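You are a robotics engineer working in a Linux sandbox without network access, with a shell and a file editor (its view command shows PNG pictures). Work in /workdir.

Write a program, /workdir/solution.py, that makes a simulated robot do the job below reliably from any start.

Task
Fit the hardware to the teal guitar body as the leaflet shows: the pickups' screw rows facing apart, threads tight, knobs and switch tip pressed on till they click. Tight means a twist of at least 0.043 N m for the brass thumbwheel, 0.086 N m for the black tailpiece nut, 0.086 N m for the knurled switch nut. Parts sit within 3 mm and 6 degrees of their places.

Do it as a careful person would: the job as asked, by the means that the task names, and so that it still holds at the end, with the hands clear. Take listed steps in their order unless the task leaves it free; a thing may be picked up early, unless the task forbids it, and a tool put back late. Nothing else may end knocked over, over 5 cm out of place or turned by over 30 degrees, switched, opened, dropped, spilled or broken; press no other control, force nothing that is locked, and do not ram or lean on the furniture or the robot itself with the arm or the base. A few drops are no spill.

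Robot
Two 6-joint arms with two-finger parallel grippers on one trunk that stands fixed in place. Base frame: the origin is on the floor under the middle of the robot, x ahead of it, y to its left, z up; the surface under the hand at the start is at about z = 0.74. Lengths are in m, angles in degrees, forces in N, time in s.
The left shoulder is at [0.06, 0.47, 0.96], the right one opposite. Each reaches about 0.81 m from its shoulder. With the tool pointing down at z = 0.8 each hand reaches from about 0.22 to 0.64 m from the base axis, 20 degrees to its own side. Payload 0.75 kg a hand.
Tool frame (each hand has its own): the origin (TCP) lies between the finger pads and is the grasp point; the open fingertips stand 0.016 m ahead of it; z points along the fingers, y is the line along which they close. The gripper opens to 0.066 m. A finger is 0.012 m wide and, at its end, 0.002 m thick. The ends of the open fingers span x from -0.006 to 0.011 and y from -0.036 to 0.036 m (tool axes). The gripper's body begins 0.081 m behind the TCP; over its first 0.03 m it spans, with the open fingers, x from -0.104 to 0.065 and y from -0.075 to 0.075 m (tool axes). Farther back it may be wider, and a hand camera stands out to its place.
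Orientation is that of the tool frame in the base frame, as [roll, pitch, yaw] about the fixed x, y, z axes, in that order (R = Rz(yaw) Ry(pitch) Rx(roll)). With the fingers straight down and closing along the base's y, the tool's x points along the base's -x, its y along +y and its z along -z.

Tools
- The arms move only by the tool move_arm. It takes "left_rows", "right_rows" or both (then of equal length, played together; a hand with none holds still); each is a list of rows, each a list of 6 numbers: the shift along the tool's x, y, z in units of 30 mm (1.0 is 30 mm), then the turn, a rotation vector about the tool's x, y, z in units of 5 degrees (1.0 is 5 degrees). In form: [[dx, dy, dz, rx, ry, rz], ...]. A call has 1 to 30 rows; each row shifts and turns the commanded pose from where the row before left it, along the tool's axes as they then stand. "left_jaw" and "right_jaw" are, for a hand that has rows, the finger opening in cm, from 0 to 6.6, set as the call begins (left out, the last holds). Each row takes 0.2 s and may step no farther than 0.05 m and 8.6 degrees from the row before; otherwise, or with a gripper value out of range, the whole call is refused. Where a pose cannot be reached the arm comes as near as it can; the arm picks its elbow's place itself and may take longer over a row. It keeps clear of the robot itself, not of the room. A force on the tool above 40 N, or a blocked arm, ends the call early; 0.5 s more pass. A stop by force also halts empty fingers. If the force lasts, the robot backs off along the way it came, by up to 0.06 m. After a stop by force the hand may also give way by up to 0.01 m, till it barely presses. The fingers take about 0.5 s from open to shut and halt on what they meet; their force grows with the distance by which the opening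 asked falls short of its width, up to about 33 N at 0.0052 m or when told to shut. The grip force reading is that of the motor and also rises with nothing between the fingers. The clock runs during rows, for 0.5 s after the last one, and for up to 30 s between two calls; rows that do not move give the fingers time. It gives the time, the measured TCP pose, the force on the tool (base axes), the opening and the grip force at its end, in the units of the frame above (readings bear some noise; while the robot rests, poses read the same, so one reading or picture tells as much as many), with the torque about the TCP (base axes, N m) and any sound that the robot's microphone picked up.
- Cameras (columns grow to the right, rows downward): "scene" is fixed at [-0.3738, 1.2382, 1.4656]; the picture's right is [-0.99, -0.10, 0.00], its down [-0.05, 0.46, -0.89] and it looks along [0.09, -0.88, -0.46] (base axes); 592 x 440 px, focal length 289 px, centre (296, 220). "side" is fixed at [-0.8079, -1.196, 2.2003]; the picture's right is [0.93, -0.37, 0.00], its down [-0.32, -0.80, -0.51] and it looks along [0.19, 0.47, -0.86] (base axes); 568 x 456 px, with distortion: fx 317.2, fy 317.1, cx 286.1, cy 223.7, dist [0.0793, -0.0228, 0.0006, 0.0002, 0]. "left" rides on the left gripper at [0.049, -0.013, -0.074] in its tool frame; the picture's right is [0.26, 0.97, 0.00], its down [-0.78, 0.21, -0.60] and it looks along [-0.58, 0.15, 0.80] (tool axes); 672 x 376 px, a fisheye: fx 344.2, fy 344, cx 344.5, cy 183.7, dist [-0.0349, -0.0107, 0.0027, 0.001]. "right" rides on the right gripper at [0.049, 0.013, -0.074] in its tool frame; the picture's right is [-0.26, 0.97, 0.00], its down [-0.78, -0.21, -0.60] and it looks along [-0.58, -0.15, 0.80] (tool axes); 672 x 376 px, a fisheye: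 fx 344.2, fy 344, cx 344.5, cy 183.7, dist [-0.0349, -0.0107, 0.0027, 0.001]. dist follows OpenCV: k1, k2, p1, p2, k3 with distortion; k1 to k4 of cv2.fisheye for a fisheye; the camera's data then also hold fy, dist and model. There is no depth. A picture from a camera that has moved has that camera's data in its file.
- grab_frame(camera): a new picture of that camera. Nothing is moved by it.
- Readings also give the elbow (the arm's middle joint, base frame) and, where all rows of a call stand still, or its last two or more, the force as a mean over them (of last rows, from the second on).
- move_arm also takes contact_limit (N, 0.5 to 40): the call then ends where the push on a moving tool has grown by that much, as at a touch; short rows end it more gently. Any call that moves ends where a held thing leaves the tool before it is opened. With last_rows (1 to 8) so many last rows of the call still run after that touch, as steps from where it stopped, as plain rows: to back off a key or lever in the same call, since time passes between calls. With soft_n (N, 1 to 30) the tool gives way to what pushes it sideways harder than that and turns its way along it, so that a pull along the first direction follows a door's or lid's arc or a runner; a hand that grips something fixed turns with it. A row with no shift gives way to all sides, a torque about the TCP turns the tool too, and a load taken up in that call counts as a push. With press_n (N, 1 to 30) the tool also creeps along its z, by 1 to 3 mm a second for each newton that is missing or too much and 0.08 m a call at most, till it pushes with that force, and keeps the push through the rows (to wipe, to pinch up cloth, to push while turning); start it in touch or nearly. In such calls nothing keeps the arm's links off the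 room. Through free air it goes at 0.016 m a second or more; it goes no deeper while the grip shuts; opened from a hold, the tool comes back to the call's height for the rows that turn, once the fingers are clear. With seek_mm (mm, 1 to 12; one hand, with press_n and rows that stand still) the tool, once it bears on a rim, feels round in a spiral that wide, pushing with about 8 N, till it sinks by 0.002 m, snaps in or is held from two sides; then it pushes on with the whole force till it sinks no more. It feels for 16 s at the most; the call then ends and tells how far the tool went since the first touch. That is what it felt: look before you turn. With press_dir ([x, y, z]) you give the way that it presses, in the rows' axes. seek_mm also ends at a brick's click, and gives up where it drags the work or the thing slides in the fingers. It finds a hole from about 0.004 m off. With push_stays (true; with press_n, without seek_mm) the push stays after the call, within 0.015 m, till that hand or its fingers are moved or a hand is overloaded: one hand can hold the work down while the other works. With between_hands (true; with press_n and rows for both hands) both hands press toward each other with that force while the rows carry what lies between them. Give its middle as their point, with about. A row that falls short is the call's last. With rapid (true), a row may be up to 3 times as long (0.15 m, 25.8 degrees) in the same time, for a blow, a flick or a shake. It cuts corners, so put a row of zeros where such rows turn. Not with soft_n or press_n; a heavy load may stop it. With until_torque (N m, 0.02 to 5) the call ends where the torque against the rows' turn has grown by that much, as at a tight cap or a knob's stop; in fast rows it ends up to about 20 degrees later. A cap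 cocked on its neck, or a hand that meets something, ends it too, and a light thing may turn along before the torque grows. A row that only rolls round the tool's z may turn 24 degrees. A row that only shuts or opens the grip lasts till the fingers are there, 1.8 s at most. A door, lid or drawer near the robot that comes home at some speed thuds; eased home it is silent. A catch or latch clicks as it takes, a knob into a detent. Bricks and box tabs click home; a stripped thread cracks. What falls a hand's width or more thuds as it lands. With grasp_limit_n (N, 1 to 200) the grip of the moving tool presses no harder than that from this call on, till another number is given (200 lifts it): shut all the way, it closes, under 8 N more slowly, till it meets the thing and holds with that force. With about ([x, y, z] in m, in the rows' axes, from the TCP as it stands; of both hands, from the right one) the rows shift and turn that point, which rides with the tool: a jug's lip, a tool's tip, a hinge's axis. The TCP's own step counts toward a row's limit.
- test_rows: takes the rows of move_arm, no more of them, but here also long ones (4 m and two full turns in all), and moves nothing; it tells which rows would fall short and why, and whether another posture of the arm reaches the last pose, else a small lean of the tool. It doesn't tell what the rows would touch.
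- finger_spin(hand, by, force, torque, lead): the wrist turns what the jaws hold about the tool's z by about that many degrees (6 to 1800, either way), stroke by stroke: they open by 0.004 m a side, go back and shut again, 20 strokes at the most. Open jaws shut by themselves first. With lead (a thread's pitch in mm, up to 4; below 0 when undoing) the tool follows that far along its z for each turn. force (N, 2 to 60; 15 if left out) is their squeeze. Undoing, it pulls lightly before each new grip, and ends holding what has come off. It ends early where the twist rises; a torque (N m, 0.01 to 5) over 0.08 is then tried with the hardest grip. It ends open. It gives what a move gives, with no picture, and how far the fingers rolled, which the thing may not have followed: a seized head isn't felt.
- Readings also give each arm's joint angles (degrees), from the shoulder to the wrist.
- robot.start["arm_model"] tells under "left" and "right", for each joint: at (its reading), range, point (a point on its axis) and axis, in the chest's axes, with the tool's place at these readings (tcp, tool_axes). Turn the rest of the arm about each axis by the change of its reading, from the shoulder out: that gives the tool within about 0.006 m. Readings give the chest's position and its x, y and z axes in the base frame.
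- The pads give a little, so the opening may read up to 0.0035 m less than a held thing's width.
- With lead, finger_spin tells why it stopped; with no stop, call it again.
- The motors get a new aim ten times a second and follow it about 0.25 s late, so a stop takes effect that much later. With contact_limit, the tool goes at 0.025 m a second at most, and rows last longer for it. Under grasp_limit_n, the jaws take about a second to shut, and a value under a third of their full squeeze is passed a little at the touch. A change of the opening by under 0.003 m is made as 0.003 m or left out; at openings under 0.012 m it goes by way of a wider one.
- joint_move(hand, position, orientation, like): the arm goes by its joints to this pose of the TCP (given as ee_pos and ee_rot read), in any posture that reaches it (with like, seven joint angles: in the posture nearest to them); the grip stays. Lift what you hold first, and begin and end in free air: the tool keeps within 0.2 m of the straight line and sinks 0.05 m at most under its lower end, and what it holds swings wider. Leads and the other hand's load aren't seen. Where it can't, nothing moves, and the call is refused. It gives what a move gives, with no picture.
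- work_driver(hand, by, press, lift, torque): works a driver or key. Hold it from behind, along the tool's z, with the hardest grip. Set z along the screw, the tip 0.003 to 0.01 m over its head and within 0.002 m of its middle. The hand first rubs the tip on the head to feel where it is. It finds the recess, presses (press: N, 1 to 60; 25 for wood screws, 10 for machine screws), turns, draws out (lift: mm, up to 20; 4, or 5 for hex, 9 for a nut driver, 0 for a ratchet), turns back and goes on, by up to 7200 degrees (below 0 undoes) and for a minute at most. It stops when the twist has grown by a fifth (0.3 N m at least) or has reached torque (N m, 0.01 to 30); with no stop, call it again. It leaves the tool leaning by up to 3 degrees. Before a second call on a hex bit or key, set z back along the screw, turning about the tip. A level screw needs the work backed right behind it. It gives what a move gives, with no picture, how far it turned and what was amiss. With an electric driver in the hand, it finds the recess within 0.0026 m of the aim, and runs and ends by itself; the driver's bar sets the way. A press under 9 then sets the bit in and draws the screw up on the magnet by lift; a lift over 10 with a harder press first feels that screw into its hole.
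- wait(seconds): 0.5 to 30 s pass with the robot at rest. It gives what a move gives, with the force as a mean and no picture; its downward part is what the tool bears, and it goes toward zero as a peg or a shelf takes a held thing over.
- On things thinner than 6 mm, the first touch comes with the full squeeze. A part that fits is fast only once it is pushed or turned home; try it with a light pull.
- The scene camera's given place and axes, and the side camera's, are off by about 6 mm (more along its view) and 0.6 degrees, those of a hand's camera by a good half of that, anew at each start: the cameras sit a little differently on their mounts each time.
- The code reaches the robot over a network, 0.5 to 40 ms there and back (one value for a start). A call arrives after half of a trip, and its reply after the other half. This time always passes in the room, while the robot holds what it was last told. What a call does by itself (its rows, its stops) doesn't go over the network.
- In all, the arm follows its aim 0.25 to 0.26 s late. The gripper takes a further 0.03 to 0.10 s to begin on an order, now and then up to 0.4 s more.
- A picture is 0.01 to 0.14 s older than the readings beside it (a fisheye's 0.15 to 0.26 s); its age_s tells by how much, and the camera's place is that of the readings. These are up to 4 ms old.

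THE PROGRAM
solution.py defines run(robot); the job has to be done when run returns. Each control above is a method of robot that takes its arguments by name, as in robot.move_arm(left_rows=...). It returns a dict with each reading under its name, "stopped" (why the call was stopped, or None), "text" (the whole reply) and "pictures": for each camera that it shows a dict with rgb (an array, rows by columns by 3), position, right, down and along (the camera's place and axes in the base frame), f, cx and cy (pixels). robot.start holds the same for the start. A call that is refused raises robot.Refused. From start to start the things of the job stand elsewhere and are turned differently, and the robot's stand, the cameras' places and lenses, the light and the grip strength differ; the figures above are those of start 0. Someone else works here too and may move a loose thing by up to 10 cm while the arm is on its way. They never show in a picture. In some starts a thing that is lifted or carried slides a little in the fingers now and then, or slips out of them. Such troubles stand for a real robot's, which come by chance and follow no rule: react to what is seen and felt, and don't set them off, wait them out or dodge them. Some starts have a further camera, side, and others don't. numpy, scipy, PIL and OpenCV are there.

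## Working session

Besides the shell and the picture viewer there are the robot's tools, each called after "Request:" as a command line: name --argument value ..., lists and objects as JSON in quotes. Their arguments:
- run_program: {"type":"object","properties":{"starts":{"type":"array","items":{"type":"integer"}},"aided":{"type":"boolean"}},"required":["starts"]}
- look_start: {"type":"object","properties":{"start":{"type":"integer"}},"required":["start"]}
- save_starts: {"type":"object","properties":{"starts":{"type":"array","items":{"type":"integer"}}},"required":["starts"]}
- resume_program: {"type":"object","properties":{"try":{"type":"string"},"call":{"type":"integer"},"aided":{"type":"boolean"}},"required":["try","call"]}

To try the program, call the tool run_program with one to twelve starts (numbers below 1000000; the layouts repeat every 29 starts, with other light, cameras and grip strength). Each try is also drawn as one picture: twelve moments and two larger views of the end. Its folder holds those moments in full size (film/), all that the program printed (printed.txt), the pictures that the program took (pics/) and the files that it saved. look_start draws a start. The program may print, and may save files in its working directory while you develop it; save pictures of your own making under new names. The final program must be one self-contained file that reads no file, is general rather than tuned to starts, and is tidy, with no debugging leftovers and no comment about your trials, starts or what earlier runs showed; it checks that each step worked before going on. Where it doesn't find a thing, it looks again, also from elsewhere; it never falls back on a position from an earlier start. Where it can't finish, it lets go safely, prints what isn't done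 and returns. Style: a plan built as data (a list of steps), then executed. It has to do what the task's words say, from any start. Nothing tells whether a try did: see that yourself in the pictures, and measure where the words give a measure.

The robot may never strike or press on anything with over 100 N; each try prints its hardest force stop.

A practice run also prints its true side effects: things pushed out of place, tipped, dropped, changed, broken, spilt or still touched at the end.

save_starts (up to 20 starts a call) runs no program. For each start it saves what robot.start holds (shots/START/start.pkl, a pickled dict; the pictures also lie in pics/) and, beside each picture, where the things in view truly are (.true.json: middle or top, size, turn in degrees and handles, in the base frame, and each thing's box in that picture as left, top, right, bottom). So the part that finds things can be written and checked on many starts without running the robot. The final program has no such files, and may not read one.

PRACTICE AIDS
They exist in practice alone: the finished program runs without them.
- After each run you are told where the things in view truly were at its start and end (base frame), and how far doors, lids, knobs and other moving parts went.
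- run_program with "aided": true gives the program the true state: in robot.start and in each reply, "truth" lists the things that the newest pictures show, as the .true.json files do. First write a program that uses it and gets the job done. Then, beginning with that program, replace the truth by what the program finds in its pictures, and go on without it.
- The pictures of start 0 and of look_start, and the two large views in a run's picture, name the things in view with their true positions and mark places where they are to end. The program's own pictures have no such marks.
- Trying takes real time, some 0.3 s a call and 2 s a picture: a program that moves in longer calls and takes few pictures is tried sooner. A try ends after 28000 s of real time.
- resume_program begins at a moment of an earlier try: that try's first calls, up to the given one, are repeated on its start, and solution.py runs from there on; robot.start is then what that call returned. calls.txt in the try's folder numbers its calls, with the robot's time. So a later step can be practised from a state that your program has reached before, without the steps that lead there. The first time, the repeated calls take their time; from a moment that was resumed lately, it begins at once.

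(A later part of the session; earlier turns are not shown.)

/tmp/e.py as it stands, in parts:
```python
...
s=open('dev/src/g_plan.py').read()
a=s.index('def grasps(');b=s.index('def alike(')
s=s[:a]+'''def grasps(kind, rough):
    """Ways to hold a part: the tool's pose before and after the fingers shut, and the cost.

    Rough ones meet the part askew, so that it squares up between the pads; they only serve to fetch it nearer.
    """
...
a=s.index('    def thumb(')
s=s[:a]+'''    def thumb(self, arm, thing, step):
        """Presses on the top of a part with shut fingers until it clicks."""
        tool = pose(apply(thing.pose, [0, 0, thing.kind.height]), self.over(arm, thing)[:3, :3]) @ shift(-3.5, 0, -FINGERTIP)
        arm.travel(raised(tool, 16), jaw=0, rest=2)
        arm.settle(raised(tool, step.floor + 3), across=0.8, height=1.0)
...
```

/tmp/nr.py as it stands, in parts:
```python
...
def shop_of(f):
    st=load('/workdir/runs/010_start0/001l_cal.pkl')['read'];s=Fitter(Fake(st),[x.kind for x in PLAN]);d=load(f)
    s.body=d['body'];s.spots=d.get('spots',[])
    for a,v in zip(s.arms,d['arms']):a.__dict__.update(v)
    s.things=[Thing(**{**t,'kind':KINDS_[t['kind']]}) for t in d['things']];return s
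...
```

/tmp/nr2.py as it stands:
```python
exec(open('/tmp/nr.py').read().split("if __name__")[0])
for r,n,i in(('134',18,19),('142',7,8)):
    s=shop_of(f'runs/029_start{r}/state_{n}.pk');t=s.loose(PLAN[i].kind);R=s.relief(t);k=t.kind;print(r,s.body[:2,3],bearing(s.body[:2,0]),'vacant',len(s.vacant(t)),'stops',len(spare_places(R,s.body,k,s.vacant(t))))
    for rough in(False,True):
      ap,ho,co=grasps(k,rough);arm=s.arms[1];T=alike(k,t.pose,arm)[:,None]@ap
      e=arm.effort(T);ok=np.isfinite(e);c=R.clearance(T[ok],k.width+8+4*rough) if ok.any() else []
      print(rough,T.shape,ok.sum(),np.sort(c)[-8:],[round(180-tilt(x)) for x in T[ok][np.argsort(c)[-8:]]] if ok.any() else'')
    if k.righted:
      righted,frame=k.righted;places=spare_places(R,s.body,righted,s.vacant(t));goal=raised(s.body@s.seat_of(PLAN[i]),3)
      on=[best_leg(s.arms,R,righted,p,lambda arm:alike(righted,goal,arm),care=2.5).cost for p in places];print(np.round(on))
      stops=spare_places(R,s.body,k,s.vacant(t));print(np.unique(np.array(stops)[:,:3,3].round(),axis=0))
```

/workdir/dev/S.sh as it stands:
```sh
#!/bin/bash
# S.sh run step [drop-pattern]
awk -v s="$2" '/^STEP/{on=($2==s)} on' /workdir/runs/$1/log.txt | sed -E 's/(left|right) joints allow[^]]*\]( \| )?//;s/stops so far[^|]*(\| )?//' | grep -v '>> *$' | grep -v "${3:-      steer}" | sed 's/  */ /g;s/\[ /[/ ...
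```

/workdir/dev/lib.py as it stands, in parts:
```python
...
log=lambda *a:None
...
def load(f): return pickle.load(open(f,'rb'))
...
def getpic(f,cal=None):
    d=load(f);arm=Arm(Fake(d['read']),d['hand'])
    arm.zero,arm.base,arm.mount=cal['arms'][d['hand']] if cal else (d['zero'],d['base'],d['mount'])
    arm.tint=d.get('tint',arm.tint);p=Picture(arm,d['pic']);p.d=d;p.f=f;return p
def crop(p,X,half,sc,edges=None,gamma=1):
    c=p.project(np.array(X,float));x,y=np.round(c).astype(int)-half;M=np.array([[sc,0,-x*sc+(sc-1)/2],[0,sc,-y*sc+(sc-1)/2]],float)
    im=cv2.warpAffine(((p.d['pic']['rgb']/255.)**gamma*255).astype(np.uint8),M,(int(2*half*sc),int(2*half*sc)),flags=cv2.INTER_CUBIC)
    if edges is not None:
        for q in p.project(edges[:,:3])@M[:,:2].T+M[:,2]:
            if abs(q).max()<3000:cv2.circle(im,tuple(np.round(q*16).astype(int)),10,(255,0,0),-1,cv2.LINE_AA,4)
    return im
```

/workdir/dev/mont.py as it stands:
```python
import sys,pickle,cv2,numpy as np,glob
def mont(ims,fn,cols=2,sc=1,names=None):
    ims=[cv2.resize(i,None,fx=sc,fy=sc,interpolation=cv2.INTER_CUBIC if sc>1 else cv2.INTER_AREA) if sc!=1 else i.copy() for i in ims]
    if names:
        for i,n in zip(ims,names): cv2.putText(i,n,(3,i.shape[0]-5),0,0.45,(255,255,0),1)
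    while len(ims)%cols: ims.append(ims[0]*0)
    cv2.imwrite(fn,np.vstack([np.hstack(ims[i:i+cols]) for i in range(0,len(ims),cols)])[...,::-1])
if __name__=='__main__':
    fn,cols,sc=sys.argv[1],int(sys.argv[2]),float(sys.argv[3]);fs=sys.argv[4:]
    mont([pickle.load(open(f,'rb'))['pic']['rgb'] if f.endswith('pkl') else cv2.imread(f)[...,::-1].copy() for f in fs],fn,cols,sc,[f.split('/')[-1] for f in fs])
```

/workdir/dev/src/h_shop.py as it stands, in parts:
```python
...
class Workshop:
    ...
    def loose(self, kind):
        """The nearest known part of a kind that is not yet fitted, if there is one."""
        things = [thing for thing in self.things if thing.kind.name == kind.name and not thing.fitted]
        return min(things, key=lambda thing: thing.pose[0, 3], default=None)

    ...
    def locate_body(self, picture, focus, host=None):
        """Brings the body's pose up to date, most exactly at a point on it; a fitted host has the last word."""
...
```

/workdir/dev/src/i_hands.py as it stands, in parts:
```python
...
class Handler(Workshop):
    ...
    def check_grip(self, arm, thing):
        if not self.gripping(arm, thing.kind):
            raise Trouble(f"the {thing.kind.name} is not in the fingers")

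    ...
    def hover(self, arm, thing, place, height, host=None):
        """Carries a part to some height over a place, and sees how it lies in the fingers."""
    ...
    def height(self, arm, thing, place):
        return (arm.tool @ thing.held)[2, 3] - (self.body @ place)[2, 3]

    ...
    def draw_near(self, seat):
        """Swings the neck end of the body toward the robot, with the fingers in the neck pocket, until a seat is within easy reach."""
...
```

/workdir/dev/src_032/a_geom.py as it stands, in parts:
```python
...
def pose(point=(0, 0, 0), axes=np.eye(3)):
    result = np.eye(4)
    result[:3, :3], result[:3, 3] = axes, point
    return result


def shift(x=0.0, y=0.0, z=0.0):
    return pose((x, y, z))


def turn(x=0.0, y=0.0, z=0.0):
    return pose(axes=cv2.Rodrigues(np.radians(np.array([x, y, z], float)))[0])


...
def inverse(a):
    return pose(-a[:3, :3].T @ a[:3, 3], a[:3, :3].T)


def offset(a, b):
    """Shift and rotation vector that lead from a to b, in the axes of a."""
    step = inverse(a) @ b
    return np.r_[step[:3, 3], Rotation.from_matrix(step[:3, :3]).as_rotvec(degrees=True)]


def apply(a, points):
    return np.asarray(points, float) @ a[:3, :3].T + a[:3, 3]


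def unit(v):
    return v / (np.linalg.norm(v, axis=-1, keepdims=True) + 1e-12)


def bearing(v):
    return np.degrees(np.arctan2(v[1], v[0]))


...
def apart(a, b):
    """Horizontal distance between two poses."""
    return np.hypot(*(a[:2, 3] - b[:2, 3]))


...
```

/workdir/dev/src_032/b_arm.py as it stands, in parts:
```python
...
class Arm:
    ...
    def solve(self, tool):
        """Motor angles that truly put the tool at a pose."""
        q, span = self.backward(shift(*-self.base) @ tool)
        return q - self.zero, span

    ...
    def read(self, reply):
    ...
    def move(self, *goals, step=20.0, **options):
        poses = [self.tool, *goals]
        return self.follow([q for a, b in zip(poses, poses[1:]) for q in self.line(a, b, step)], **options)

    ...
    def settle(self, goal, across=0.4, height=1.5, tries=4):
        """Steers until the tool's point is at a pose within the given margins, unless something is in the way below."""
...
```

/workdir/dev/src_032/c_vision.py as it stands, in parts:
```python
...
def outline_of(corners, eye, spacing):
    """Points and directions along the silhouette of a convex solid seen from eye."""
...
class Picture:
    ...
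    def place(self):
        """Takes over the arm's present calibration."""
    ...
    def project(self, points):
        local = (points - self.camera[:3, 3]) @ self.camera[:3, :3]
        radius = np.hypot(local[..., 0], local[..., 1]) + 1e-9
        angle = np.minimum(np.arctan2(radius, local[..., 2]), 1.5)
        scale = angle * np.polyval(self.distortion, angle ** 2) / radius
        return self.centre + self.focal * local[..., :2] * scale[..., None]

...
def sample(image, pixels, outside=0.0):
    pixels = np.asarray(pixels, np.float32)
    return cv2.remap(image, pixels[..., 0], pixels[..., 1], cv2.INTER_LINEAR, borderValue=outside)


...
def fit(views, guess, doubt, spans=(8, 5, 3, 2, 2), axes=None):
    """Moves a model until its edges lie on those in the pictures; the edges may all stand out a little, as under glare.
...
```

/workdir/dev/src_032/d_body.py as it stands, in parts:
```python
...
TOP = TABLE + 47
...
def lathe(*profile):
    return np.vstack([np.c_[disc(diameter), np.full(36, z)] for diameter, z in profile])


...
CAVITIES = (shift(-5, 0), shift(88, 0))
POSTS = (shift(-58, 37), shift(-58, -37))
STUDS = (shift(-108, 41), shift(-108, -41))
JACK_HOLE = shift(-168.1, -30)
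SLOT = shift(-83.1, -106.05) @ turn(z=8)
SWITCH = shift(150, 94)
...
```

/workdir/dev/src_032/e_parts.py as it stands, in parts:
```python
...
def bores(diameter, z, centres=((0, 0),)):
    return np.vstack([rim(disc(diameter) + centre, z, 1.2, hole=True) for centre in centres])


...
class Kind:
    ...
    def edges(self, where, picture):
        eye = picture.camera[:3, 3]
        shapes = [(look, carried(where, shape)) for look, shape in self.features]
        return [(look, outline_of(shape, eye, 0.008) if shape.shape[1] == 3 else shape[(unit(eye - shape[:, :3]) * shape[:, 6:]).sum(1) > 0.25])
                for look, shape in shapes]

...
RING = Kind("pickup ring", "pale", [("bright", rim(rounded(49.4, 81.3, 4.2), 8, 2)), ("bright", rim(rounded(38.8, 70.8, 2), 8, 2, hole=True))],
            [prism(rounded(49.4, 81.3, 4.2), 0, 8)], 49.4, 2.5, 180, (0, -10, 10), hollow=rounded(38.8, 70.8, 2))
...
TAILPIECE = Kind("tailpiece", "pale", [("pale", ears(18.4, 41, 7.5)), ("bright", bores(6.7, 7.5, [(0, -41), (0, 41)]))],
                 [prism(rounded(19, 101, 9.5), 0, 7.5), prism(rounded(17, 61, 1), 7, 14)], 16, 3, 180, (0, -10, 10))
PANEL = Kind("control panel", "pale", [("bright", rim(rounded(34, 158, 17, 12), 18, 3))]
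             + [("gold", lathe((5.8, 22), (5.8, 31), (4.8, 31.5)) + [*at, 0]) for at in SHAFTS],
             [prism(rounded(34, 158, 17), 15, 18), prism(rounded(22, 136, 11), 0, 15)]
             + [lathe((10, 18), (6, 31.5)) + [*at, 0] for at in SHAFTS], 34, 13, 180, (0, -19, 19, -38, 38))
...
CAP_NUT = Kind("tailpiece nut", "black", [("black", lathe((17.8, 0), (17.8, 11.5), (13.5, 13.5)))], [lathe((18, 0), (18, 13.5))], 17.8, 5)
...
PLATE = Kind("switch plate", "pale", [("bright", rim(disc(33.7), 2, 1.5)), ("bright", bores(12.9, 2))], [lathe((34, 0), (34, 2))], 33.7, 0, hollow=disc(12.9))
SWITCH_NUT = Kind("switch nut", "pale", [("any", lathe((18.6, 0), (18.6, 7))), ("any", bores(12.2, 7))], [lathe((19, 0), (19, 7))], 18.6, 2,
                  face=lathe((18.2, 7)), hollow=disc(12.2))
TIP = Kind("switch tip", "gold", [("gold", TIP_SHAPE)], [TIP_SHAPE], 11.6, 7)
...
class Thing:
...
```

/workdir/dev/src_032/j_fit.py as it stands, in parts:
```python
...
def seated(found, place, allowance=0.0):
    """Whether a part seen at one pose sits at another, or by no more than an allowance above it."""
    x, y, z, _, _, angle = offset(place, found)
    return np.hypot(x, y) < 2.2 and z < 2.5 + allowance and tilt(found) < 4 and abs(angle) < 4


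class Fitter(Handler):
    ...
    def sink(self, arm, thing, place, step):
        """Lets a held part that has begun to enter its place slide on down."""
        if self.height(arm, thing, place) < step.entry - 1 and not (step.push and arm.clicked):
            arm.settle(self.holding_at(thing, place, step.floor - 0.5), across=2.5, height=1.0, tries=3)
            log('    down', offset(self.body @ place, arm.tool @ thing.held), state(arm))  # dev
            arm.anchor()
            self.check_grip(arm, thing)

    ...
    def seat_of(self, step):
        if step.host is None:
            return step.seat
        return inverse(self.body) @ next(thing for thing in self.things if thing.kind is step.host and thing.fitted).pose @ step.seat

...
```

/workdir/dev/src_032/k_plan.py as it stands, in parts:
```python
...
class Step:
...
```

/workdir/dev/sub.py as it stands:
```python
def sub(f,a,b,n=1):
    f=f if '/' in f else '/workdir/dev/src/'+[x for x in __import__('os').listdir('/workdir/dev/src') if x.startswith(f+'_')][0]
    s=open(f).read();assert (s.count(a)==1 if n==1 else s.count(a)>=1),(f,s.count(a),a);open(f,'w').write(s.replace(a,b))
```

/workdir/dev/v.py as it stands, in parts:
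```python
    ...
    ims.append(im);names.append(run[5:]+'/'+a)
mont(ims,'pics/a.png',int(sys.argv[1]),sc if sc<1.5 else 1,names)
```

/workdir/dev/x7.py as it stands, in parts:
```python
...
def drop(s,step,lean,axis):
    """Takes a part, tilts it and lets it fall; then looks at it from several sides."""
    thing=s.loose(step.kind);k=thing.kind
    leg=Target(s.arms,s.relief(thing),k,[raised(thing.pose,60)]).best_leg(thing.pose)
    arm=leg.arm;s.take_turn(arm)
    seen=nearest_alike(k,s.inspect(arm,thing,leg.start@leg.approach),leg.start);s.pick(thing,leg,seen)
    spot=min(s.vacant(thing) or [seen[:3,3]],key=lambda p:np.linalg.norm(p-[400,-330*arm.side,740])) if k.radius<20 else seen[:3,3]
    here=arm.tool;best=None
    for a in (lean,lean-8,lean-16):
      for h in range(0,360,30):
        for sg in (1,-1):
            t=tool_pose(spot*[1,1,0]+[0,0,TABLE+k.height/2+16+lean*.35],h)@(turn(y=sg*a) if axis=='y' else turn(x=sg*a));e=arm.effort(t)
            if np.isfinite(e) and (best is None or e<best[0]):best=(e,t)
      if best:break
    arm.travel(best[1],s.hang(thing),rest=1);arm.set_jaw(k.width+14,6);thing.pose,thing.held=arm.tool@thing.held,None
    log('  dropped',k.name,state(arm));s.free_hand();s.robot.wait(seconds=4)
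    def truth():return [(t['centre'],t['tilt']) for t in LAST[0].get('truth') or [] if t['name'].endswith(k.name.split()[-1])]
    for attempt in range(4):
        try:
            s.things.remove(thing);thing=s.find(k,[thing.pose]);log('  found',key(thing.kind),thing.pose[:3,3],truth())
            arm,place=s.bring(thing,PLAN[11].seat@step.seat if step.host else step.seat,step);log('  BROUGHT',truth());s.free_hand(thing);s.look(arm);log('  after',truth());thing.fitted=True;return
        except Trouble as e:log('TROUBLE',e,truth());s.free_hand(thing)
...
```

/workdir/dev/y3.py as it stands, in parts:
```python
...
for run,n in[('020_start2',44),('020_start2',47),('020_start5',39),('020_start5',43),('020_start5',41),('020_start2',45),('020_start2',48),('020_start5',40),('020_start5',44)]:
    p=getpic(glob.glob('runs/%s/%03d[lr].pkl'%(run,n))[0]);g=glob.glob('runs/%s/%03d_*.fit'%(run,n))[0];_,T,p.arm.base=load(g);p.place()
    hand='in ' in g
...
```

```bash
cd /workdir; sed -n 1,62p dev/src/g_plan.py; cat > /tmp/t1.py <<'E'
from lib import *
ims=[];names=[]
import re
for run in ['032_start161','032_start166','032_start155','032_start150','032_start160','032_start172']:
    L=open('runs/%s/log.txt'%run).read().split('STEP 17')[1].split('STEP 18')[0]
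    n=int(re.findall(r'in hand p(\d+)',L.split(' over ')[0])[-1])
    p=getpic(glob.glob('runs/%s/%03d[lr].pkl'%(run,n))[0])
    nm,T,p.arm.base=load(glob.glob('runs/%s/%03d_*.fit'%(run,n))[0]);p.place()
    E=np.vstack([e[:,:3] for l,e in PLATE.edges(T,p)])[::2]
    ims.append(crop(p,apply(T,[0,0,-8]),90,2.3,E));names.append(run+'/%d'%n)
mont(ims,'pics/a.png',3,1,names)
E
PYTHONPATH=dev:$PYTHONPATH python3 /tmp/t1.py
```

```text
# ---------------------------------------------------------------- choosing grasps

PAD = np.array([(x, 0, FINGERTIP - back) for back in np.arange(0, 12.1, 0.5) for x in np.linspace(-1.4 - 0.37 * back, 8.3 + 0.21 * back, 12)])
FIXTURES = [apply(at, lathe((width, 0), (width, height)))
            for places, width, height in ((POSTS, 5, 22), (STUDS, 7, 18), (STANDOFFS, 11, 15), ([SWITCH], 13, 23)) for at in places]
PALM = np.array([(x, y, -77) for x in np.linspace(-98, 60, 10) for y in np.linspace(-68, 68, 9)])


@functools.cache
def finger_points(gap, backs=(0, 4, 9, 16, 26, 40)):
    """Points on the fingers, at some distances from their ends."""
    return np.array([(x, side * (gap / 2 + y), FINGERTIP - back) for back in backs for side in (-1, 1)
                     for x in np.linspace(-1.4 - 0.37 * back, 8.3 + 0.21 * back, 3) for y in (0, 2 + 0.43 * back)])


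class Relief:
    """The height of everything known on the table, cell by cell."""
    PITCH, CORNER, CELLS = 1.5, np.array([0, -800]), (700, 1070)

    def __init__(self, body, things):
        self.heights = np.full(self.CELLS, TABLE, np.float32)
        self.paint(apply(body, prism(BODY_OUTLINE, 0, 0)[:len(BODY_OUTLINE)]), TOP, convex=False)
        for index, mark in enumerate(LANDMARKS):
            self.paint(apply(body, mark[:, :3]), TOP - (0.01 if index < len(NARROW_OPENINGS) else 0.1))
        level = self.heights.copy()
        self.paint(apply(body, prism(ARM_REST, 0, 0)), TOP - 0.1)
        self.heights = np.minimum(self.heights, level)
        solids = [apply(body, solid) for solid in FIXTURES]
        solids += [solid for thing in things for solid in thing.solids]
        for solid in sorted(solids, key=lambda corners: corners[:, 2].max()):
            self.paint(solid, solid[:, 2].max())
        self.close = self.heights - 2.5 * (self.heights == TABLE).astype(np.float32)     # the fingertips may brush the table
        self.bulk = cv2.dilate(self.heights, cv2.getStructuringElement(cv2.MORPH_ELLIPSE, (13, 13)))
        self.flat = [ndimage.distance_transform_edt(abs(self.heights - TOP) < dip) * self.PITCH for dip in (0.005, 0.05)]

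    def paint(self, corners, height, convex=True):
        cells = np.round((corners[:, 1::-1] - self.CORNER[::-1]) / self.PITCH * 8).astype(np.int32)
        cv2.fillPoly(self.heights, [cv2.convexHull(cells) if convex else cells], float(height), shift=3)

    def cells(self, points):
        cells = np.clip(np.round((points[..., :2] - self.CORNER) / self.PITCH).astype(int), 0, np.array(self.CELLS) - 1)
        return cells[..., 0], cells[..., 1]

    def clearance(self, tools, gap, support=0.0):
        """For an array of tool poses, the least height of the hand over what lies under it; it may brush a support of the given height."""
        if tools.size > 32000:
            return np.concatenate([self.clearance(half, gap, support) for half in np.array_split(tools, 2)])
        least = np.inf
        for shape, heights in ((finger_points(gap), self.close), (np.vstack([finger_points(gap - 8, (54, 68, 82)), PALM]), self.bulk)):
            points = shape @ tools[..., :3, :3].swapaxes(-1, -2) + tools[..., None, :3, 3]
            least = np.minimum(least, (np.maximum(points[..., 2], support) - heights[self.cells(points)]).min(-1))
        return least

    def room(self, places, kind):
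        """For an array of part poses, how far the part stays from anything but the body's flat top; broad parts bridge narrow openings."""
        outline = np.vstack([kind.corners * [share, share, 0] for share in (1, 0.8, 0.6, 0.4, 0.2)])
        return self.flat[int(kind.width > 35)][self.cells(outline @ places[..., :3, :3].swapaxes(-1, -2) + places[..., None, :3, 3])].min(-1)


def pinch(kind, heading, lean, hold=0.0, axial=False):
    """The tool's pose in the frame of a part that it holds in the middle of its pads, or on its axis."""
    tool = tool_pose((0, 0, 0), heading, lean)
```

View /workdir/pics/a.png

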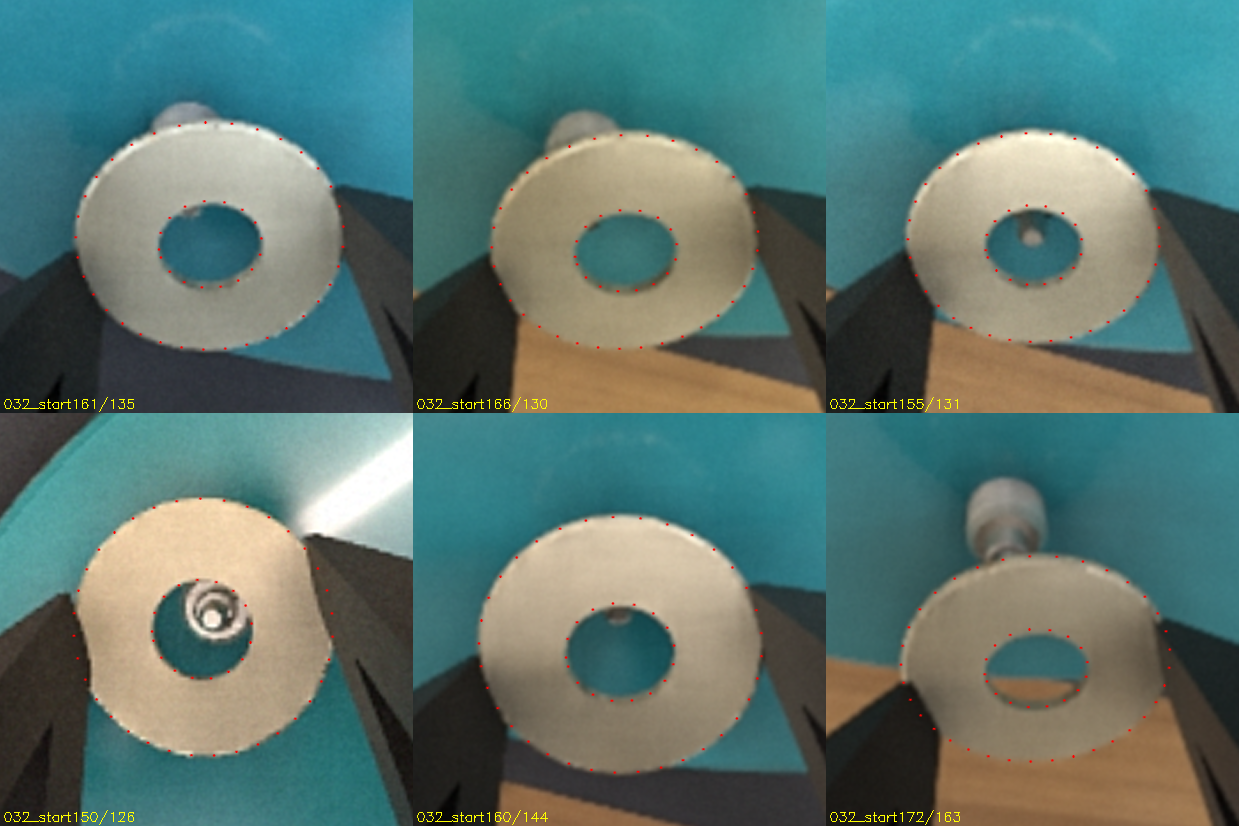

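```bash
cd /workdir; cat > /tmp/t2.py <<'E'
from lib import *
R=[]
for run in sorted(glob.glob('runs/029*')+glob.glob('runs/03*')):
    for f in sorted(glob.glob(run+'/[0-9][0-9][0-9][lr].pkl'))[::-1][:12]:
        T=load(f)['truth'] or []
        b=[t for t in T if 'body' in t['name']];nut=[t for t in T if 'switch nut' in t['name'] and t['centre'][2]>.78]
        if not b or not nut:continue
        B=shift(b[0]['centre'][0]*1000,b[0]['centre'][1]*1000,TOP)@turn(z=b[0]['yaw'])
        P=[];Q=[]
        for t in T:
            M={'cream pickup ring':CAVITIES,'covered pickup':CAVITIES,'black tailpiece nut':STUDS,'brass thumbwheel':POSTS,'output jack':[JACK_HOLE],'cream control panel':[SLOT]}.get(t['name'])
            if M:
                c=np.array(t['centre'])*1000;l=apply(inverse(B),c);m=min(M,key=lambda m:np.hypot(*(m[:2,3]-l[:2])));P.append(m[:3,3]);Q.append(c)
        if len(P)<6:continue
        x=least_squares(lambda x:(apply(shift(x[0],x[1])@turn(z=x[2]),P)-Q)[:,:2].ravel(),[*B[:2,3],b[0]['yaw']]).x
        B=shift(x[0],x[1],TOP)@turn(z=x[2]);r=apply(inverse(B),np.array(nut[0]['centre'])*1000)[:2];R.append(r)
        print(run[5:],len(P),r,[(t['name'][-5:],apply(inverse(B),np.array(t['centre'])*1000)[:2].round(1).tolist()) for t in T if t['name'].endswith(('plate','tip')) and t['centre'][2]>.78]);break
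print(np.mean(R,0),np.std(R,0))
E
PYTHONPATH=dev:$PYTHONPATH python3 /tmp/t2.py
```

```text
029_start128 10 [150.37  93.79] [('plate', [150.4, 93.8])]
029_start135 8 [150.38  92.97] [('plate', [150.4, 94.0])]
032_start150 8 [150.44  93.97] [('plate', [150.4, 94.0])]
032_start154 8 [149.91  93.2 ] [('plate', [150.9, 94.2])]
032_start161 8 [151.32  92.81] []
032_start166 9 [150.5   93.54] [('plate', [151.5, 93.5])]
032_start169 8 [151.06  92.99] [('plate', [150.1, 94.0])]
[150.57  93.33] [0.44 0.41]
```

```bash
cd /workdir; cat > /tmp/t1.py <<'E'
from lib import *
import re
SW=Kind("switch","pale",[("bare",lathe((11.8,0),(11.8,9.7),(10,10.7)))],[lathe((12,0),(12,23))],12,0)
LEV=[lathe((3.8,15),(3.8,22.4),(2.8,23)),lathe((7,11),(7,15))]
ims=[];names=[];C=[]
for run in sorted(glob.glob('runs/032*')):
    for st in (15,):
        d=load(run+'/state_%d.pk'%st);n0=d['count'];B=d['body']
        for n in list(range(n0-30,n0+6)):
            p=getpic(glob.glob('%s/%03d[lr].pkl'%(run,n))[0]);X=apply(B@SWITCH,[0,0,8]);dist=np.linalg.norm(p.camera[:3,3]-X)
            if sample(p.hidden,p.project(X)[None,None],1)[0,0]==0 and unit(X-p.camera[:3,3])@p.camera[:3,2]>.6:C.append((dist,run,n,B))
C.sort(key=lambda c:c[0]);d=load('runs/032_start172/state_17.pk')
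for dist,run,n,B in [(0,'runs/032_start172',163,d['body'])]+C[:7]:
    p=getpic(glob.glob('%s/%03d[lr].pkl'%(run,n))[0])
    f=SW.fit([(p,p.hidden)],B@SWITCH,(4,4,.1,.1,.1,.1),(16,10,6,4,3,2))
    E=np.vstack([e[:,:3] for l,e in SW.edges(f.pose,p)]+[outline_of(apply(f.pose,s),p.camera[:3,3],.012)[:,:3] for s in LEV])
    ims.append(crop(p,apply(f.pose,[0,0,10]),30,5,E));names.append('%s/%d %d/%d d%.0f'%(run[-3:],n,f.matched,f.seen,dist))
mont(ims,'pics/a.png',4,1,names)
E
PYTHONPATH=dev:$PYTHONPATH python3 /tmp/t1.py
```

```text
(no output)
```

View /workdir/pics/a.png

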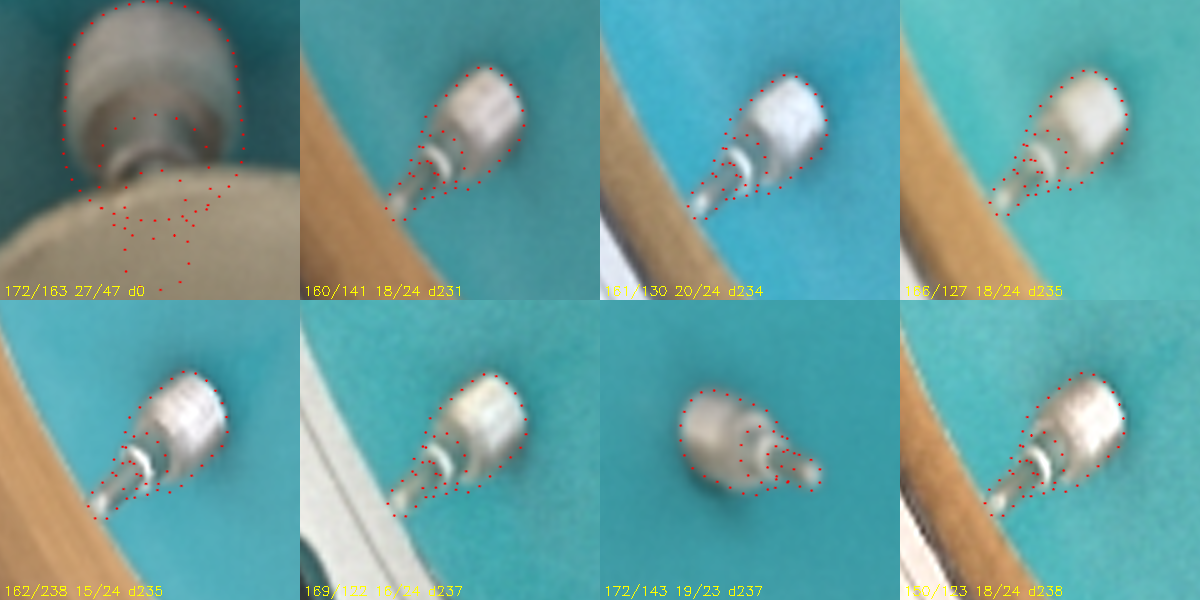

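```bash
cd /workdir; cat > /tmp/e1.py <<'E'
from sub import sub
sub('d','SWITCH = shift(150, 94)','SWITCH = shift(150.6, 93.5)')
sub('e','RAIL = Kind(','''TOGGLE = Kind("switch", "pale", [("bare", lathe((11.6, 0), (11.6, 8.5), (9.6, 10.7)))], [lathe((12, 0), (12, 23))], 12, 0)
RAIL = Kind(''')
sub('h','''    def landmarks(self, picture, kinds):
        """Views of the fitted parts of some kinds, as features of the body."""
''','''    def mounted(self, kinds):
        """The parts of some kinds that are fixed to the body."""
        things = [thing for thing in self.things if thing.fitted] + [Thing(TOGGLE, self.body @ SWITCH)]
        return [thing for thing in things if thing.kind in kinds]

    def landmarks(self, picture, kinds):
        """Views of the mounted parts of some kinds, as features of the body."""
''')
sub('h','for thing in self.things if thing.fitted and thing.kind in kinds]','for thing in self.mounted(kinds)]')
sub('h','(RING, TAILPIECE, CAP_NUT, PANEL))]','(RING, TAILPIECE, CAP_NUT, PANEL, PLATE))]')
sub('h','''            refined = fit(self.landmarks(picture, (host,)), found.pose if found.sound else self.body, (1.5, 1.5, 0.8, 0.15, 0.15, 0.4), (8, 5, 3, 2))
''','''            spans = (8, 5, 3, 2) if host is PANEL else (20, 14, 8, 5, 3, 2)
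            refined = fit(self.landmarks(picture, (host,)), found.pose if found.sound else self.body, (2, 2, 0.8, 0.15, 0.15, 0.4), spans)
''')
sub('j','next(thing for thing in self.things if thing.kind is step.host and thing.fitted).pose @ step.seat','self.mounted((step.host,))[0].pose @ step.seat')
sub('k','''    Step("switch plate", PLATE, SWITCH, 10.5, 3, draw=True),
    Step("switch nut", SWITCH_NUT, SWITCH @ shift(z=2), 8.7, 6, torque=0.086),
    Step("switch tip", TIP, shift(z=13), 8, 3, push=True, springs=True, host=SWITCH_NUT),''','''    Step("switch plate", PLATE, shift(), 10.5, 3, host=TOGGLE, peek=True, draw=True),
    Step("switch nut", SWITCH_NUT, shift(z=2), 8.7, 6, torque=0.086, host=PLATE),
    Step("switch tip", TIP, shift(z=15), 8, 3, push=True, springs=True, host=PLATE),''')
sub('k','''    host: Kind = None
''','''    host: Kind = None       # the mounted part that it goes onto
    peek: bool = False      # it would hide its host from the camera, so it is first held beside it
''')
sub('j','self.draw_near(step.seat)','self.draw_near(self.seat_of(step))')
E
PYTHONPATH=dev:$PYTHONPATH python3 /tmp/e1.py; cat > /tmp/t1.py <<'E'
exec(open('/tmp/nr.py').read())
import re
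LEV=[lathe((3.8,15),(3.8,22.4),(2.8,23))]
ims=[];names=[]
for run in sorted(glob.glob('runs/032*')+glob.glob('runs/029*')):
    if '161' in run or 'STEP 19' not in open(run+'/log.txt').read():continue
    L=open(run+'/log.txt').read().split('STEP 19')[1]
    for part in L.split(' over ')[:-1][:2]:
        n=int(re.findall(r'in hand p(\d+)',part)[-1]);s=shop_of(run+'/state_18.pk')
        p=getpic(glob.glob('%s/%03d[lr].pkl'%(run,n))[0])
        nm,T,_=load(glob.glob('%s/%03d_*.fit'%(run,n))[0]);tip=s.loose(TIP);tip.pose=T
        for t in s.things:
            if t.kind in(PLATE,SWITCH_NUT):t.pose=s.body@SWITCH@shift(z=2*(t.kind is SWITCH_NUT))
        tip.aboard=False;out=[];log=lambda *a:out.append(a[2:])
        s.locate_body(p,(s.body@SWITCH)[:3,3],PLATE)
        f=fit(s.landmarks(p,(SWITCH_NUT,)),s.body,(1,1,.3,.05,.05,.05),(3,2))
        print(run[5:],n,out,offset(s.body@SWITCH,f.pose@SWITCH)[:3],f.matched,f.seen)
        E=np.vstack([outline_of(apply(s.body@SWITCH,x),p.camera[:3,3],.008)[:,:3] for x in LEV]+[apply(s.body@SWITCH,bores(12.2,9)[:,:3])])
        ims.append(crop(p,apply(s.body@SWITCH,[0,0,15]),26,4,E));names.append('%s/%d'%(run[-3:],n))
mont(ims[:18],'pics/a.png',6,1,names)
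E
python3 /tmp/t1.py
```

```text
134 [('leaflet', np.float64(685.0), np.float64(31.0)), ('switch tipL', np.float64(686.0), np.float64(-318.0))]
switch tipL (686,-318) -131: R48>-42(12) R12>12(2)  1s
142 [('leaflet', np.float64(703.0), np.float64(107.0)), ('control panel', np.float64(385.0), np.float64(-162.0)), ('pickguard', np.float64(563.0), np.float64(-185.0)), ('switch plate', np.float64(550.0), np.float64(-320.0)), ('output jack', np.float64(298.0), np.float64(-262.0)), ('switch nut', np.float64(323.0), np.float64(-360.0)), ('tailpiece nut', np.float64(656.0), np.float64(-64.0)), ('tailpiece nut', np.float64(672.0), np.float64(-343.0)), ('switch tipL', np.float64(704.0), np.float64(-301.0)), ('knob', np.float64(496.0), np.float64(-356.0)), ('knob', np.float64(336.0), np.float64(-325.0)), ('knob', np.float64(415.0), np.float64(-257.0)), ('knob', np.float64(466.0), np.float64(-238.0))]
tailpiece nut (656,-64) -0: R45>45(17) L0>0(0)  1s
142 [('leaflet', np.float64(703.0), np.float64(107.0)), ('control panel', np.float64(385.0), np.float64(-162.0)), ('pickguard', np.float64(563.0), np.float64(-185.0)), ('switch plate', np.float64(550.0), np.float64(-320.0)), ('switch nut', np.float64(323.0), np.float64(-360.0)), ('switch tipL', np.float64(704.0), np.float64(-301.0)), ('knob', np.float64(496.0), np.float64(-356.0)), ('knob', np.float64(336.0), np.float64(-325.0)), ('knob', np.float64(415.0), np.float64(-257.0)), ('knob', np.float64(466.0), np.float64(-238.0))]
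control panel (385,-162) 81: R41>-41(17) L12>-12(3)  2s
117 [('leaflet', np.float64(667.0), np.float64(57.0)), ('pickguard', np.float64(575.0), np.float64(-231.0)), ('switch plate', np.float64(447.0), np.float64(-279.0)), ('switch nut', np.float64(695.0), np.float64(-326.0)), ('switch tipL', np.float64(413.0), np.float64(-408.0)), ('knob', np.float64(375.0), np.float64(-303.0)), ('knob', np.float64(687.0), np.float64(-281.0)), ('knob', np.float64(514.0), np.float64(-282.0)), ('knob', np.float64(248.0), np.float64(14.0))]
knob (248,14) 0: L0>0(0)  0s
029_start123 153 [(139, 164), (59, 59)] [-0.31 -0.2   0.22] 63 55
029_start128 218 [(144, 144), (59, 59)] [-0.19 -0.44  0.15] 58 50
029_start129 158 [(114, 122), (52, 52)] [0.61 0.11 0.15] 48 40
029_start130 153 [(98, 102), (56, 56)] [-0.1  -0.06  0.2 ] 61 46
029_start135 149 [(89, 92), (61, 64)] [-0.68  0.26  0.35] 72 62
029_start138 155 [(118, 123), (53, 56)] [-0.5  -0.44  0.06] 50 45
032_start150 137 [(112, 129), (70, 70)] [ 0.36 -0.15  0.33] 69 60
032_start150 154 [(110, 131), (70, 70)] [ 0.34 -0.14  0.33] 74 61
032_start153 167 [(121, 130), (64, 64)] [-0.05 -0.22  0.18] 64 57
032_start154 155 [(151, 152), (65, 65)] [-0.12 -0.4   0.19] 68 60
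032_start155 148 [(94, 124), (58, 58)] [-0.65  0.51  0.24] 66 57
032_start155 159 [(90, 119), (59, 59)] [-0.59  0.5   0.22] 68 59
032_start160 168 [(94, 97), (47, 47)] [0.24 0.07 0.05] 40 34
032_start160 170 [(86, 96), (56, 56)] [0.31 0.13 0.03] 53 45
032_start162 260 [(126, 141), (61, 63)] [ 0.31 -0.04  0.25] 74 61
032_start166 164 [(115, 130), (61, 61)] [-0.46 -0.17  0.28] 68 58
032_start166 166 [(130, 149), (62, 62)] [-0.46 -0.19  0.25] 65 58
032_start169 139 [(114, 117), (60, 60)] [-0.01 -0.31  0.27] 59 51
032_start172 176 [(118, 118), (67, 67)] [-0.17  0.56  0.31] 75 62
```

View /workdir/pics/a.png

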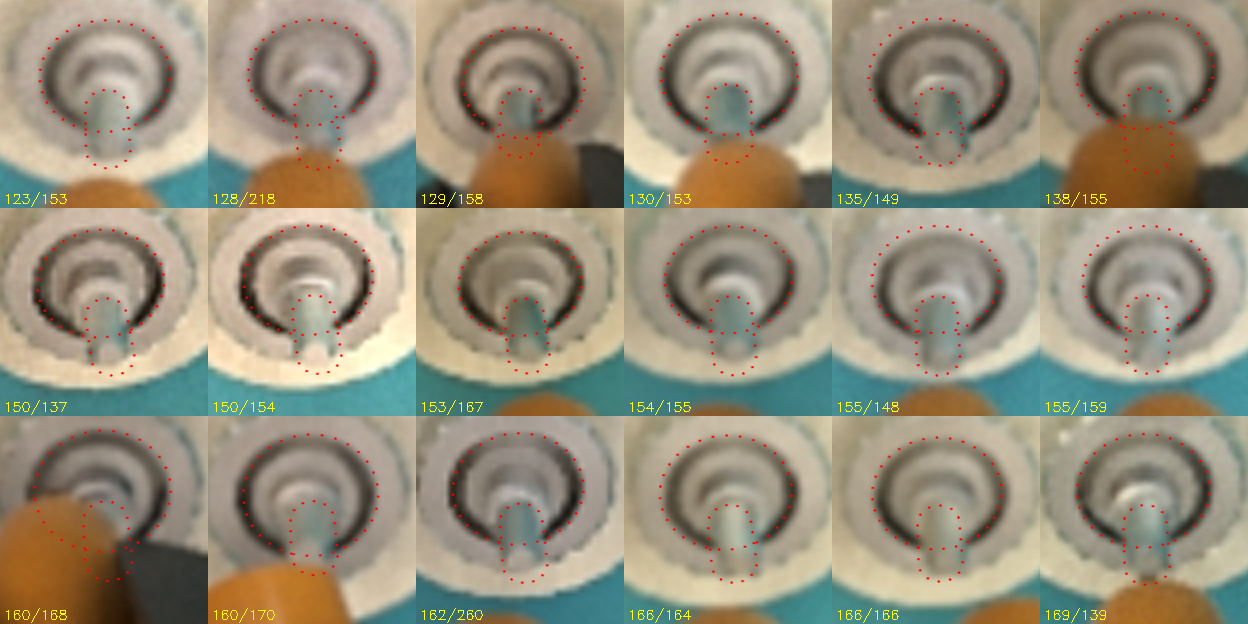

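```bash
cd /workdir; sed -n '1,/return w+/p' /tmp/nr.py > /tmp/nr2.py; mv /tmp/nr2.py /tmp/nr.py; cp /tmp/nr.py dev/nr.py; cat > /tmp/e1.py <<'E'
from sub import sub
sub('h','''def locate_body(self, picture, focus, host=None):
        """Brings the body's pose up to date, most exactly at a point on it; a fitted host has the last word."""''','''def locate_body(self, picture, focus, hosts=()):
        """Brings the body's pose up to date, most exactly at a point on it; some mounted parts may have the last word."""''')
sub('h','''        if host:
            spans = (8, 5, 3, 2) if host is PANEL else (20, 14, 8, 5, 3, 2)
''','''        for host in hosts:
            spans = {PANEL: (8, 5, 3, 2), SWITCH_NUT: (3, 2)}.get(host, (20, 14, 8, 5, 3, 2))
''')
sub('h',"log('    host', offset(self.body, refined.pose)","log('    host', offset(self.body @ shift(*apply(inverse(self.body), focus)), refined.pose @ shift(*apply(inverse(self.body), focus)))")
sub('i','def hover(self, arm, thing, place, height, host=None):','def hover(self, arm, thing, place, height, hosts=()):')
sub('i','(self.body @ place)[:3, 3], host)','(self.body @ place)[:3, 3], hosts)')
sub('i','''    def holding_at(''','''    def beside(self, arm, thing, place):
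        """The easiest place next to another over which a held part leaves that one in the camera's sight."""
        tool = self.holding_at(thing, place, 0)
        ways = [turn(z=bearing(tool[:3, 0]) + angle)[:3, 0] * -27 for angle in (0, 45, -45, 70, -70)]
        return inverse(self.body) @ shift(*min(ways, key=lambda way: arm.solve(shift(*way) @ tool)[1])) @ self.body @ place

    def holding_at(''')
sub('j','''            seen = self.hover(arm, thing, place, step.entry + 14, step.host)
''','''            seen = self.hover(arm, thing, self.beside(arm, thing, place) if step.peek else place, clear, step.hosts)
''')
sub('j','''        deep, arm.clicked = max(step.entry - 4, step.floor), False
''','''        clear, deep, arm.clicked = step.entry + (19 if step.peek else 14), max(step.entry - 4, step.floor), False
''')
sub('j','''            arm.move(self.holding_at(thing, place, step.entry + 6), step=6)
''','''            if step.peek:
                arm.move(self.holding_at(thing, place, clear - 1), step=8)
                arm.settle(self.holding_at(thing, place, clear - 2), across=1.2, height=2, tries=3)
            arm.move(self.holding_at(thing, place, step.entry + 6), step=6)
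''')
sub('j','''            if self.height(arm, thing, place) < (step.entry + deep) / 2:
''','''            if self.height(arm, thing, place) > step.entry + 3.5 and attempt < 2:
                continue
            if self.height(arm, thing, place) < (step.entry + deep) / 2:
''')
sub('j','''                self.check_grip(arm, thing)
                self.sink(arm, thing, place, step)
''','''                self.check_grip(arm, thing)
                if apart(arm.tool @ thing.held, self.body @ place) < 4.5:
                    self.sink(arm, thing, place, step)
''')
sub('j','self.locate_body(picture, thing.pose[:3, 3], step.host)','self.locate_body(picture, thing.pose[:3, 3], () if step.peek else step.hosts)')
sub('j','''        if step.host is None:
            return step.seat
        return inverse(self.body) @ self.mounted((step.host,))[0].pose @ step.seat''','''        return inverse(self.body) @ self.mounted(step.hosts[:1])[0].pose @ step.seat if step.hosts else step.seat''')
sub('j','''def seated(found, place, allowance=0.0):
    """Whether a part seen at one pose sits at another, or by no more than an allowance above it."""
    x, y, z, _, _, angle = offset(place, found)
    return np.hypot(x, y) < 2.2 and''','''def seated(kind, found, place, allowance=0.0):
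    """Whether a part seen at one pose sits at another, or by no more than an allowance above it.

    The switch plate can lie flat so near the switch only if it is around it.
    """
    x, y, z, _, _, angle = offset(place, found)
    return np.hypot(x, y) < (7 if kind is PLATE else 2.2) and''')
sub('j','seated(found.pose, thing.pose):','seated(kind, found.pose, thing.pose):')
sub('j','seated(found.pose, thing.pose, step','seated(kind, found.pose, thing.pose, step')
sub('k','''    host: Kind = None       # the mounted part that it goes onto
''','''    hosts: tuple = ()       # the mounted parts that show where it goes, the plainest first
''')
sub('k','frame of the body or of its host','frame of the body or of its first host')
sub('k','host=PANEL','hosts=(PANEL,)')
sub('k','host=TOGGLE','hosts=(TOGGLE,)')
sub('k','torque=0.086, host=PLATE','torque=0.086, hosts=(PLATE,)')
sub('k','springs=True, host=PLATE','springs=True, hosts=(PLATE, SWITCH_NUT)')
E
PYTHONPATH=dev:$PYTHONPATH python3 /tmp/e1.py; sed -i 's/if step.host else/if step.hosts else/' dev/x7.py; grep -n "\.host\b" dev/src/*.py dev/*.py | head; dev/S.sh 032_start172 16 | grep -v "^ body\|^$" | cut -c1-110 | head -50; dev/S.sh 032_start172 16 xxxx | grep -A7 inspect | grep steer | head -8 | tr '\n' ' '
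```

```text
dev/mc.py:9:    if t is None or t.aboard or (PLAN[i].host and not any(x.kind is PLAN[i].host and x.fitted for x in s.things)):continue
dev/mc2.py:9:    if t is None or t.aboard or (PLAN[i].host and not any(x.kind is PLAN[i].host and x.fitted for x in s.things)):continue
dev/p1.py:13:SEATS=[(LYING_TIP if x.kind is TIP else x.kind,PS@x.seat if x.host else x.seat,x.floor,x) for x in PLAN]
dev/p4.py:5:def seat_of(step): return (PLAN[11].seat if step.host is PANEL else PLAN[18].seat if step.host else np.eye(4))@step.seat
STEP 16 pickguard t2016
 leg right last cost 0.2 lean 3 t1978 #1207 gap 26.0 ff 0 F [12. 3. -1.] 
 inspect p142 pickguard [-0.8 -0.4 1.7 5.3 1.1 -0.6] 206/244
 at [-0.09 -0.42 -0.24 0.26 0.17 0.08] t2028 #1212 gap 65.9 ff 0 F [-16. -6. 4.] 
 shut [-0.19 -0.82 -0.02 0.26 0.17 0.08] t2030 #1213 gap 0.0 ff 26 F [-18. -5. 4.] 
TROUBLE the pickguard is not in the fingers t2030 #1213 gap 0.0 ff 26 F [-18. -5. 4.] 
 spot pickguard 0.61 0.13 0.10 0.09 0.08B 0.06
 leg right last cost 0.7 lean 14 t2038 #1218 gap 65.9 ff 0 F [-16. -4. -0.] 
 inspect p144 pickguard [0.5 0.1 -1.8 -0.3 0. 0.1] 230/250
 at [0.51 -1.67 -3.14 0.92 -0.1 0.04] t2054 #1228 gap 65.9 ff 0 F [-4. -2. 12.] 
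TROUBLE the fingers did not get around the pickguard t2054 #1228 gap 65.9 ff 0 F [-4. -2. 12.] 
 spot pickguard 0.76 0.10 0.09 0.07 0.07 0.04
 leg right last cost 1.4 lean 13 t2063 #1232 gap 65.9 ff 0 F [0. 1. 2.] 
 inspect p146 pickguard [1.3 -1.1 -1.7 -0.3 0.2 0.3] 173/196
 at [-0.09 2.64 -2.48 -0.89 -0.15 0.45] t2077 #1240 gap 65.9 ff 0 F [9. 2. 10.] 
TROUBLE the fingers did not get around the pickguard t2077 #1240 gap 65.9 ff 0 F [9. 2. 10.] 
 spot pickguard 0.81 0.17 0.11 0.08B 0.07 0.03
 leg right last cost 1.7 lean 20 t2085 #1244 gap 65.9 ff 0 F [-27. -9. -4.] 
 inspect p148 pickguard [-0.3 -0.3 -1.5 0.1 0.1 -0.2] 234/262
 at [-0.85 -3.12 -3.04 1.36 0.01 -0.6] t2099 #1252 gap 65.7 ff 0 F [8. 8. 8.] 
TROUBLE the fingers did not get around the pickguard t2099 #1252 gap 65.7 ff 0 F [8. 8. 8.] 
 spot pickguard 0.78 0.15 0.10 0.09 0.09B 0.06
 leg right last cost 1.9 lean 15 t2108 #1256 gap 65.9 ff 0 F [-27. -8. -4.] 
 inspect p150 pickguard [-0.1 0.9 -1.5 -0.5 0.1 0.1] 192/230
 at [-0.08 -2.57 -2.37 1.15 -0.07 -0.05] t2124 #1265 gap 65.9 ff 0 F [14. 2. 8.] 
TROUBLE the fingers did not get around the pickguard t2124 #1265 gap 65.9 ff 0 F [14. 2. 8.] 
 spot pickguard 0.63 0.14 0.09 0.08B 0.05 0.04
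 leg right last cost 1.9 lean 16 t2133 #1269 gap 65.9 ff 0 F [-28. -9. -3.] 
 inspect p152 pickguard [0.4 -0.5 -2.1 -0.2 -0.1 0.] 188/196
 at [-0.23 3.04 -3.05 -0.86 -0.11 0.31] t2148 #1277 gap 65.9 ff 0 F [2. 2. 12.] 
TROUBLE the fingers did not get around the pickguard t2148 #1277 gap 65.9 ff 0 F [2. 2. 12.] 
 spot pickguard 0.81 0.13 0.09B 0.07 0.06 0.06
 leg right last cost 2.6 lean 18 t2156 #1281 gap 65.9 ff 0 F [-27. -7. -5.] 
 inspect p154 pickguard [-0.1 -0.6 -0.9 -0.4 0.1 0.3] 165/210
 at [0.3 1.99 -1.17 -0.7 0. 0.8] t2172 #1290 gap 65.7 ff 0 F [15. 1. 5.] 
 shut [0.12 0.88 -0.74 -0.67 0.08 0.53] t2174 #1291 gap 51.0 ff 33 F [8. 1. 3.] 
 in hand p155 pickguard [-0.6 -0.2 0.5 0. 0.9 -1.] 138/238
 over [-0.16 0.3 10.45 0.27 -0.21 0.33] t2182 #1295 gap 51.0 ff 33 F [-12. -9. 2.] 
 in [-2.43 -1.76 7.68 -0.65 0.69 -0.25] t2186 #1299 gap 51.2 ff 33 F [9. 6. 9.] 
 #1301 >> the right tool went since the first touch: [-0.0013, -0.0019, -0.008] | stopped in row 2 (right hand
 seek [-1.14 0.3 -0.15 -0.68 0.91 -0.62] t2199 #1302 gap 51.2 ff 32 F [1. -0. 1.] 
 down [-0.25 0.62 -0.39 -0.6 0.62 -0.51] t2200 #1303 gap 51.2 ff 33 F [2. 1. -2.] 
 released p157 pickguard [-0.3 -0.1 -0.5 1. 0.6 0.1] 193/213
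 truth [([89.0, -81.0, 8.0], [7, 10], -90.0, 0)]
== saved 16 call 1308
 steer [0.41 0.09 0.26]  steer [0.11 1.56 0.34]  steer [0.59 -0.09 0.46]  steer [-0.14 -0.41 3.34]  steer [0.7 -0.34 3.37]  steer [1.06 -0.27 3.29]  steer [0.99 -0.18 3.39]  steer [0.95 -0.08 3.46] 
```

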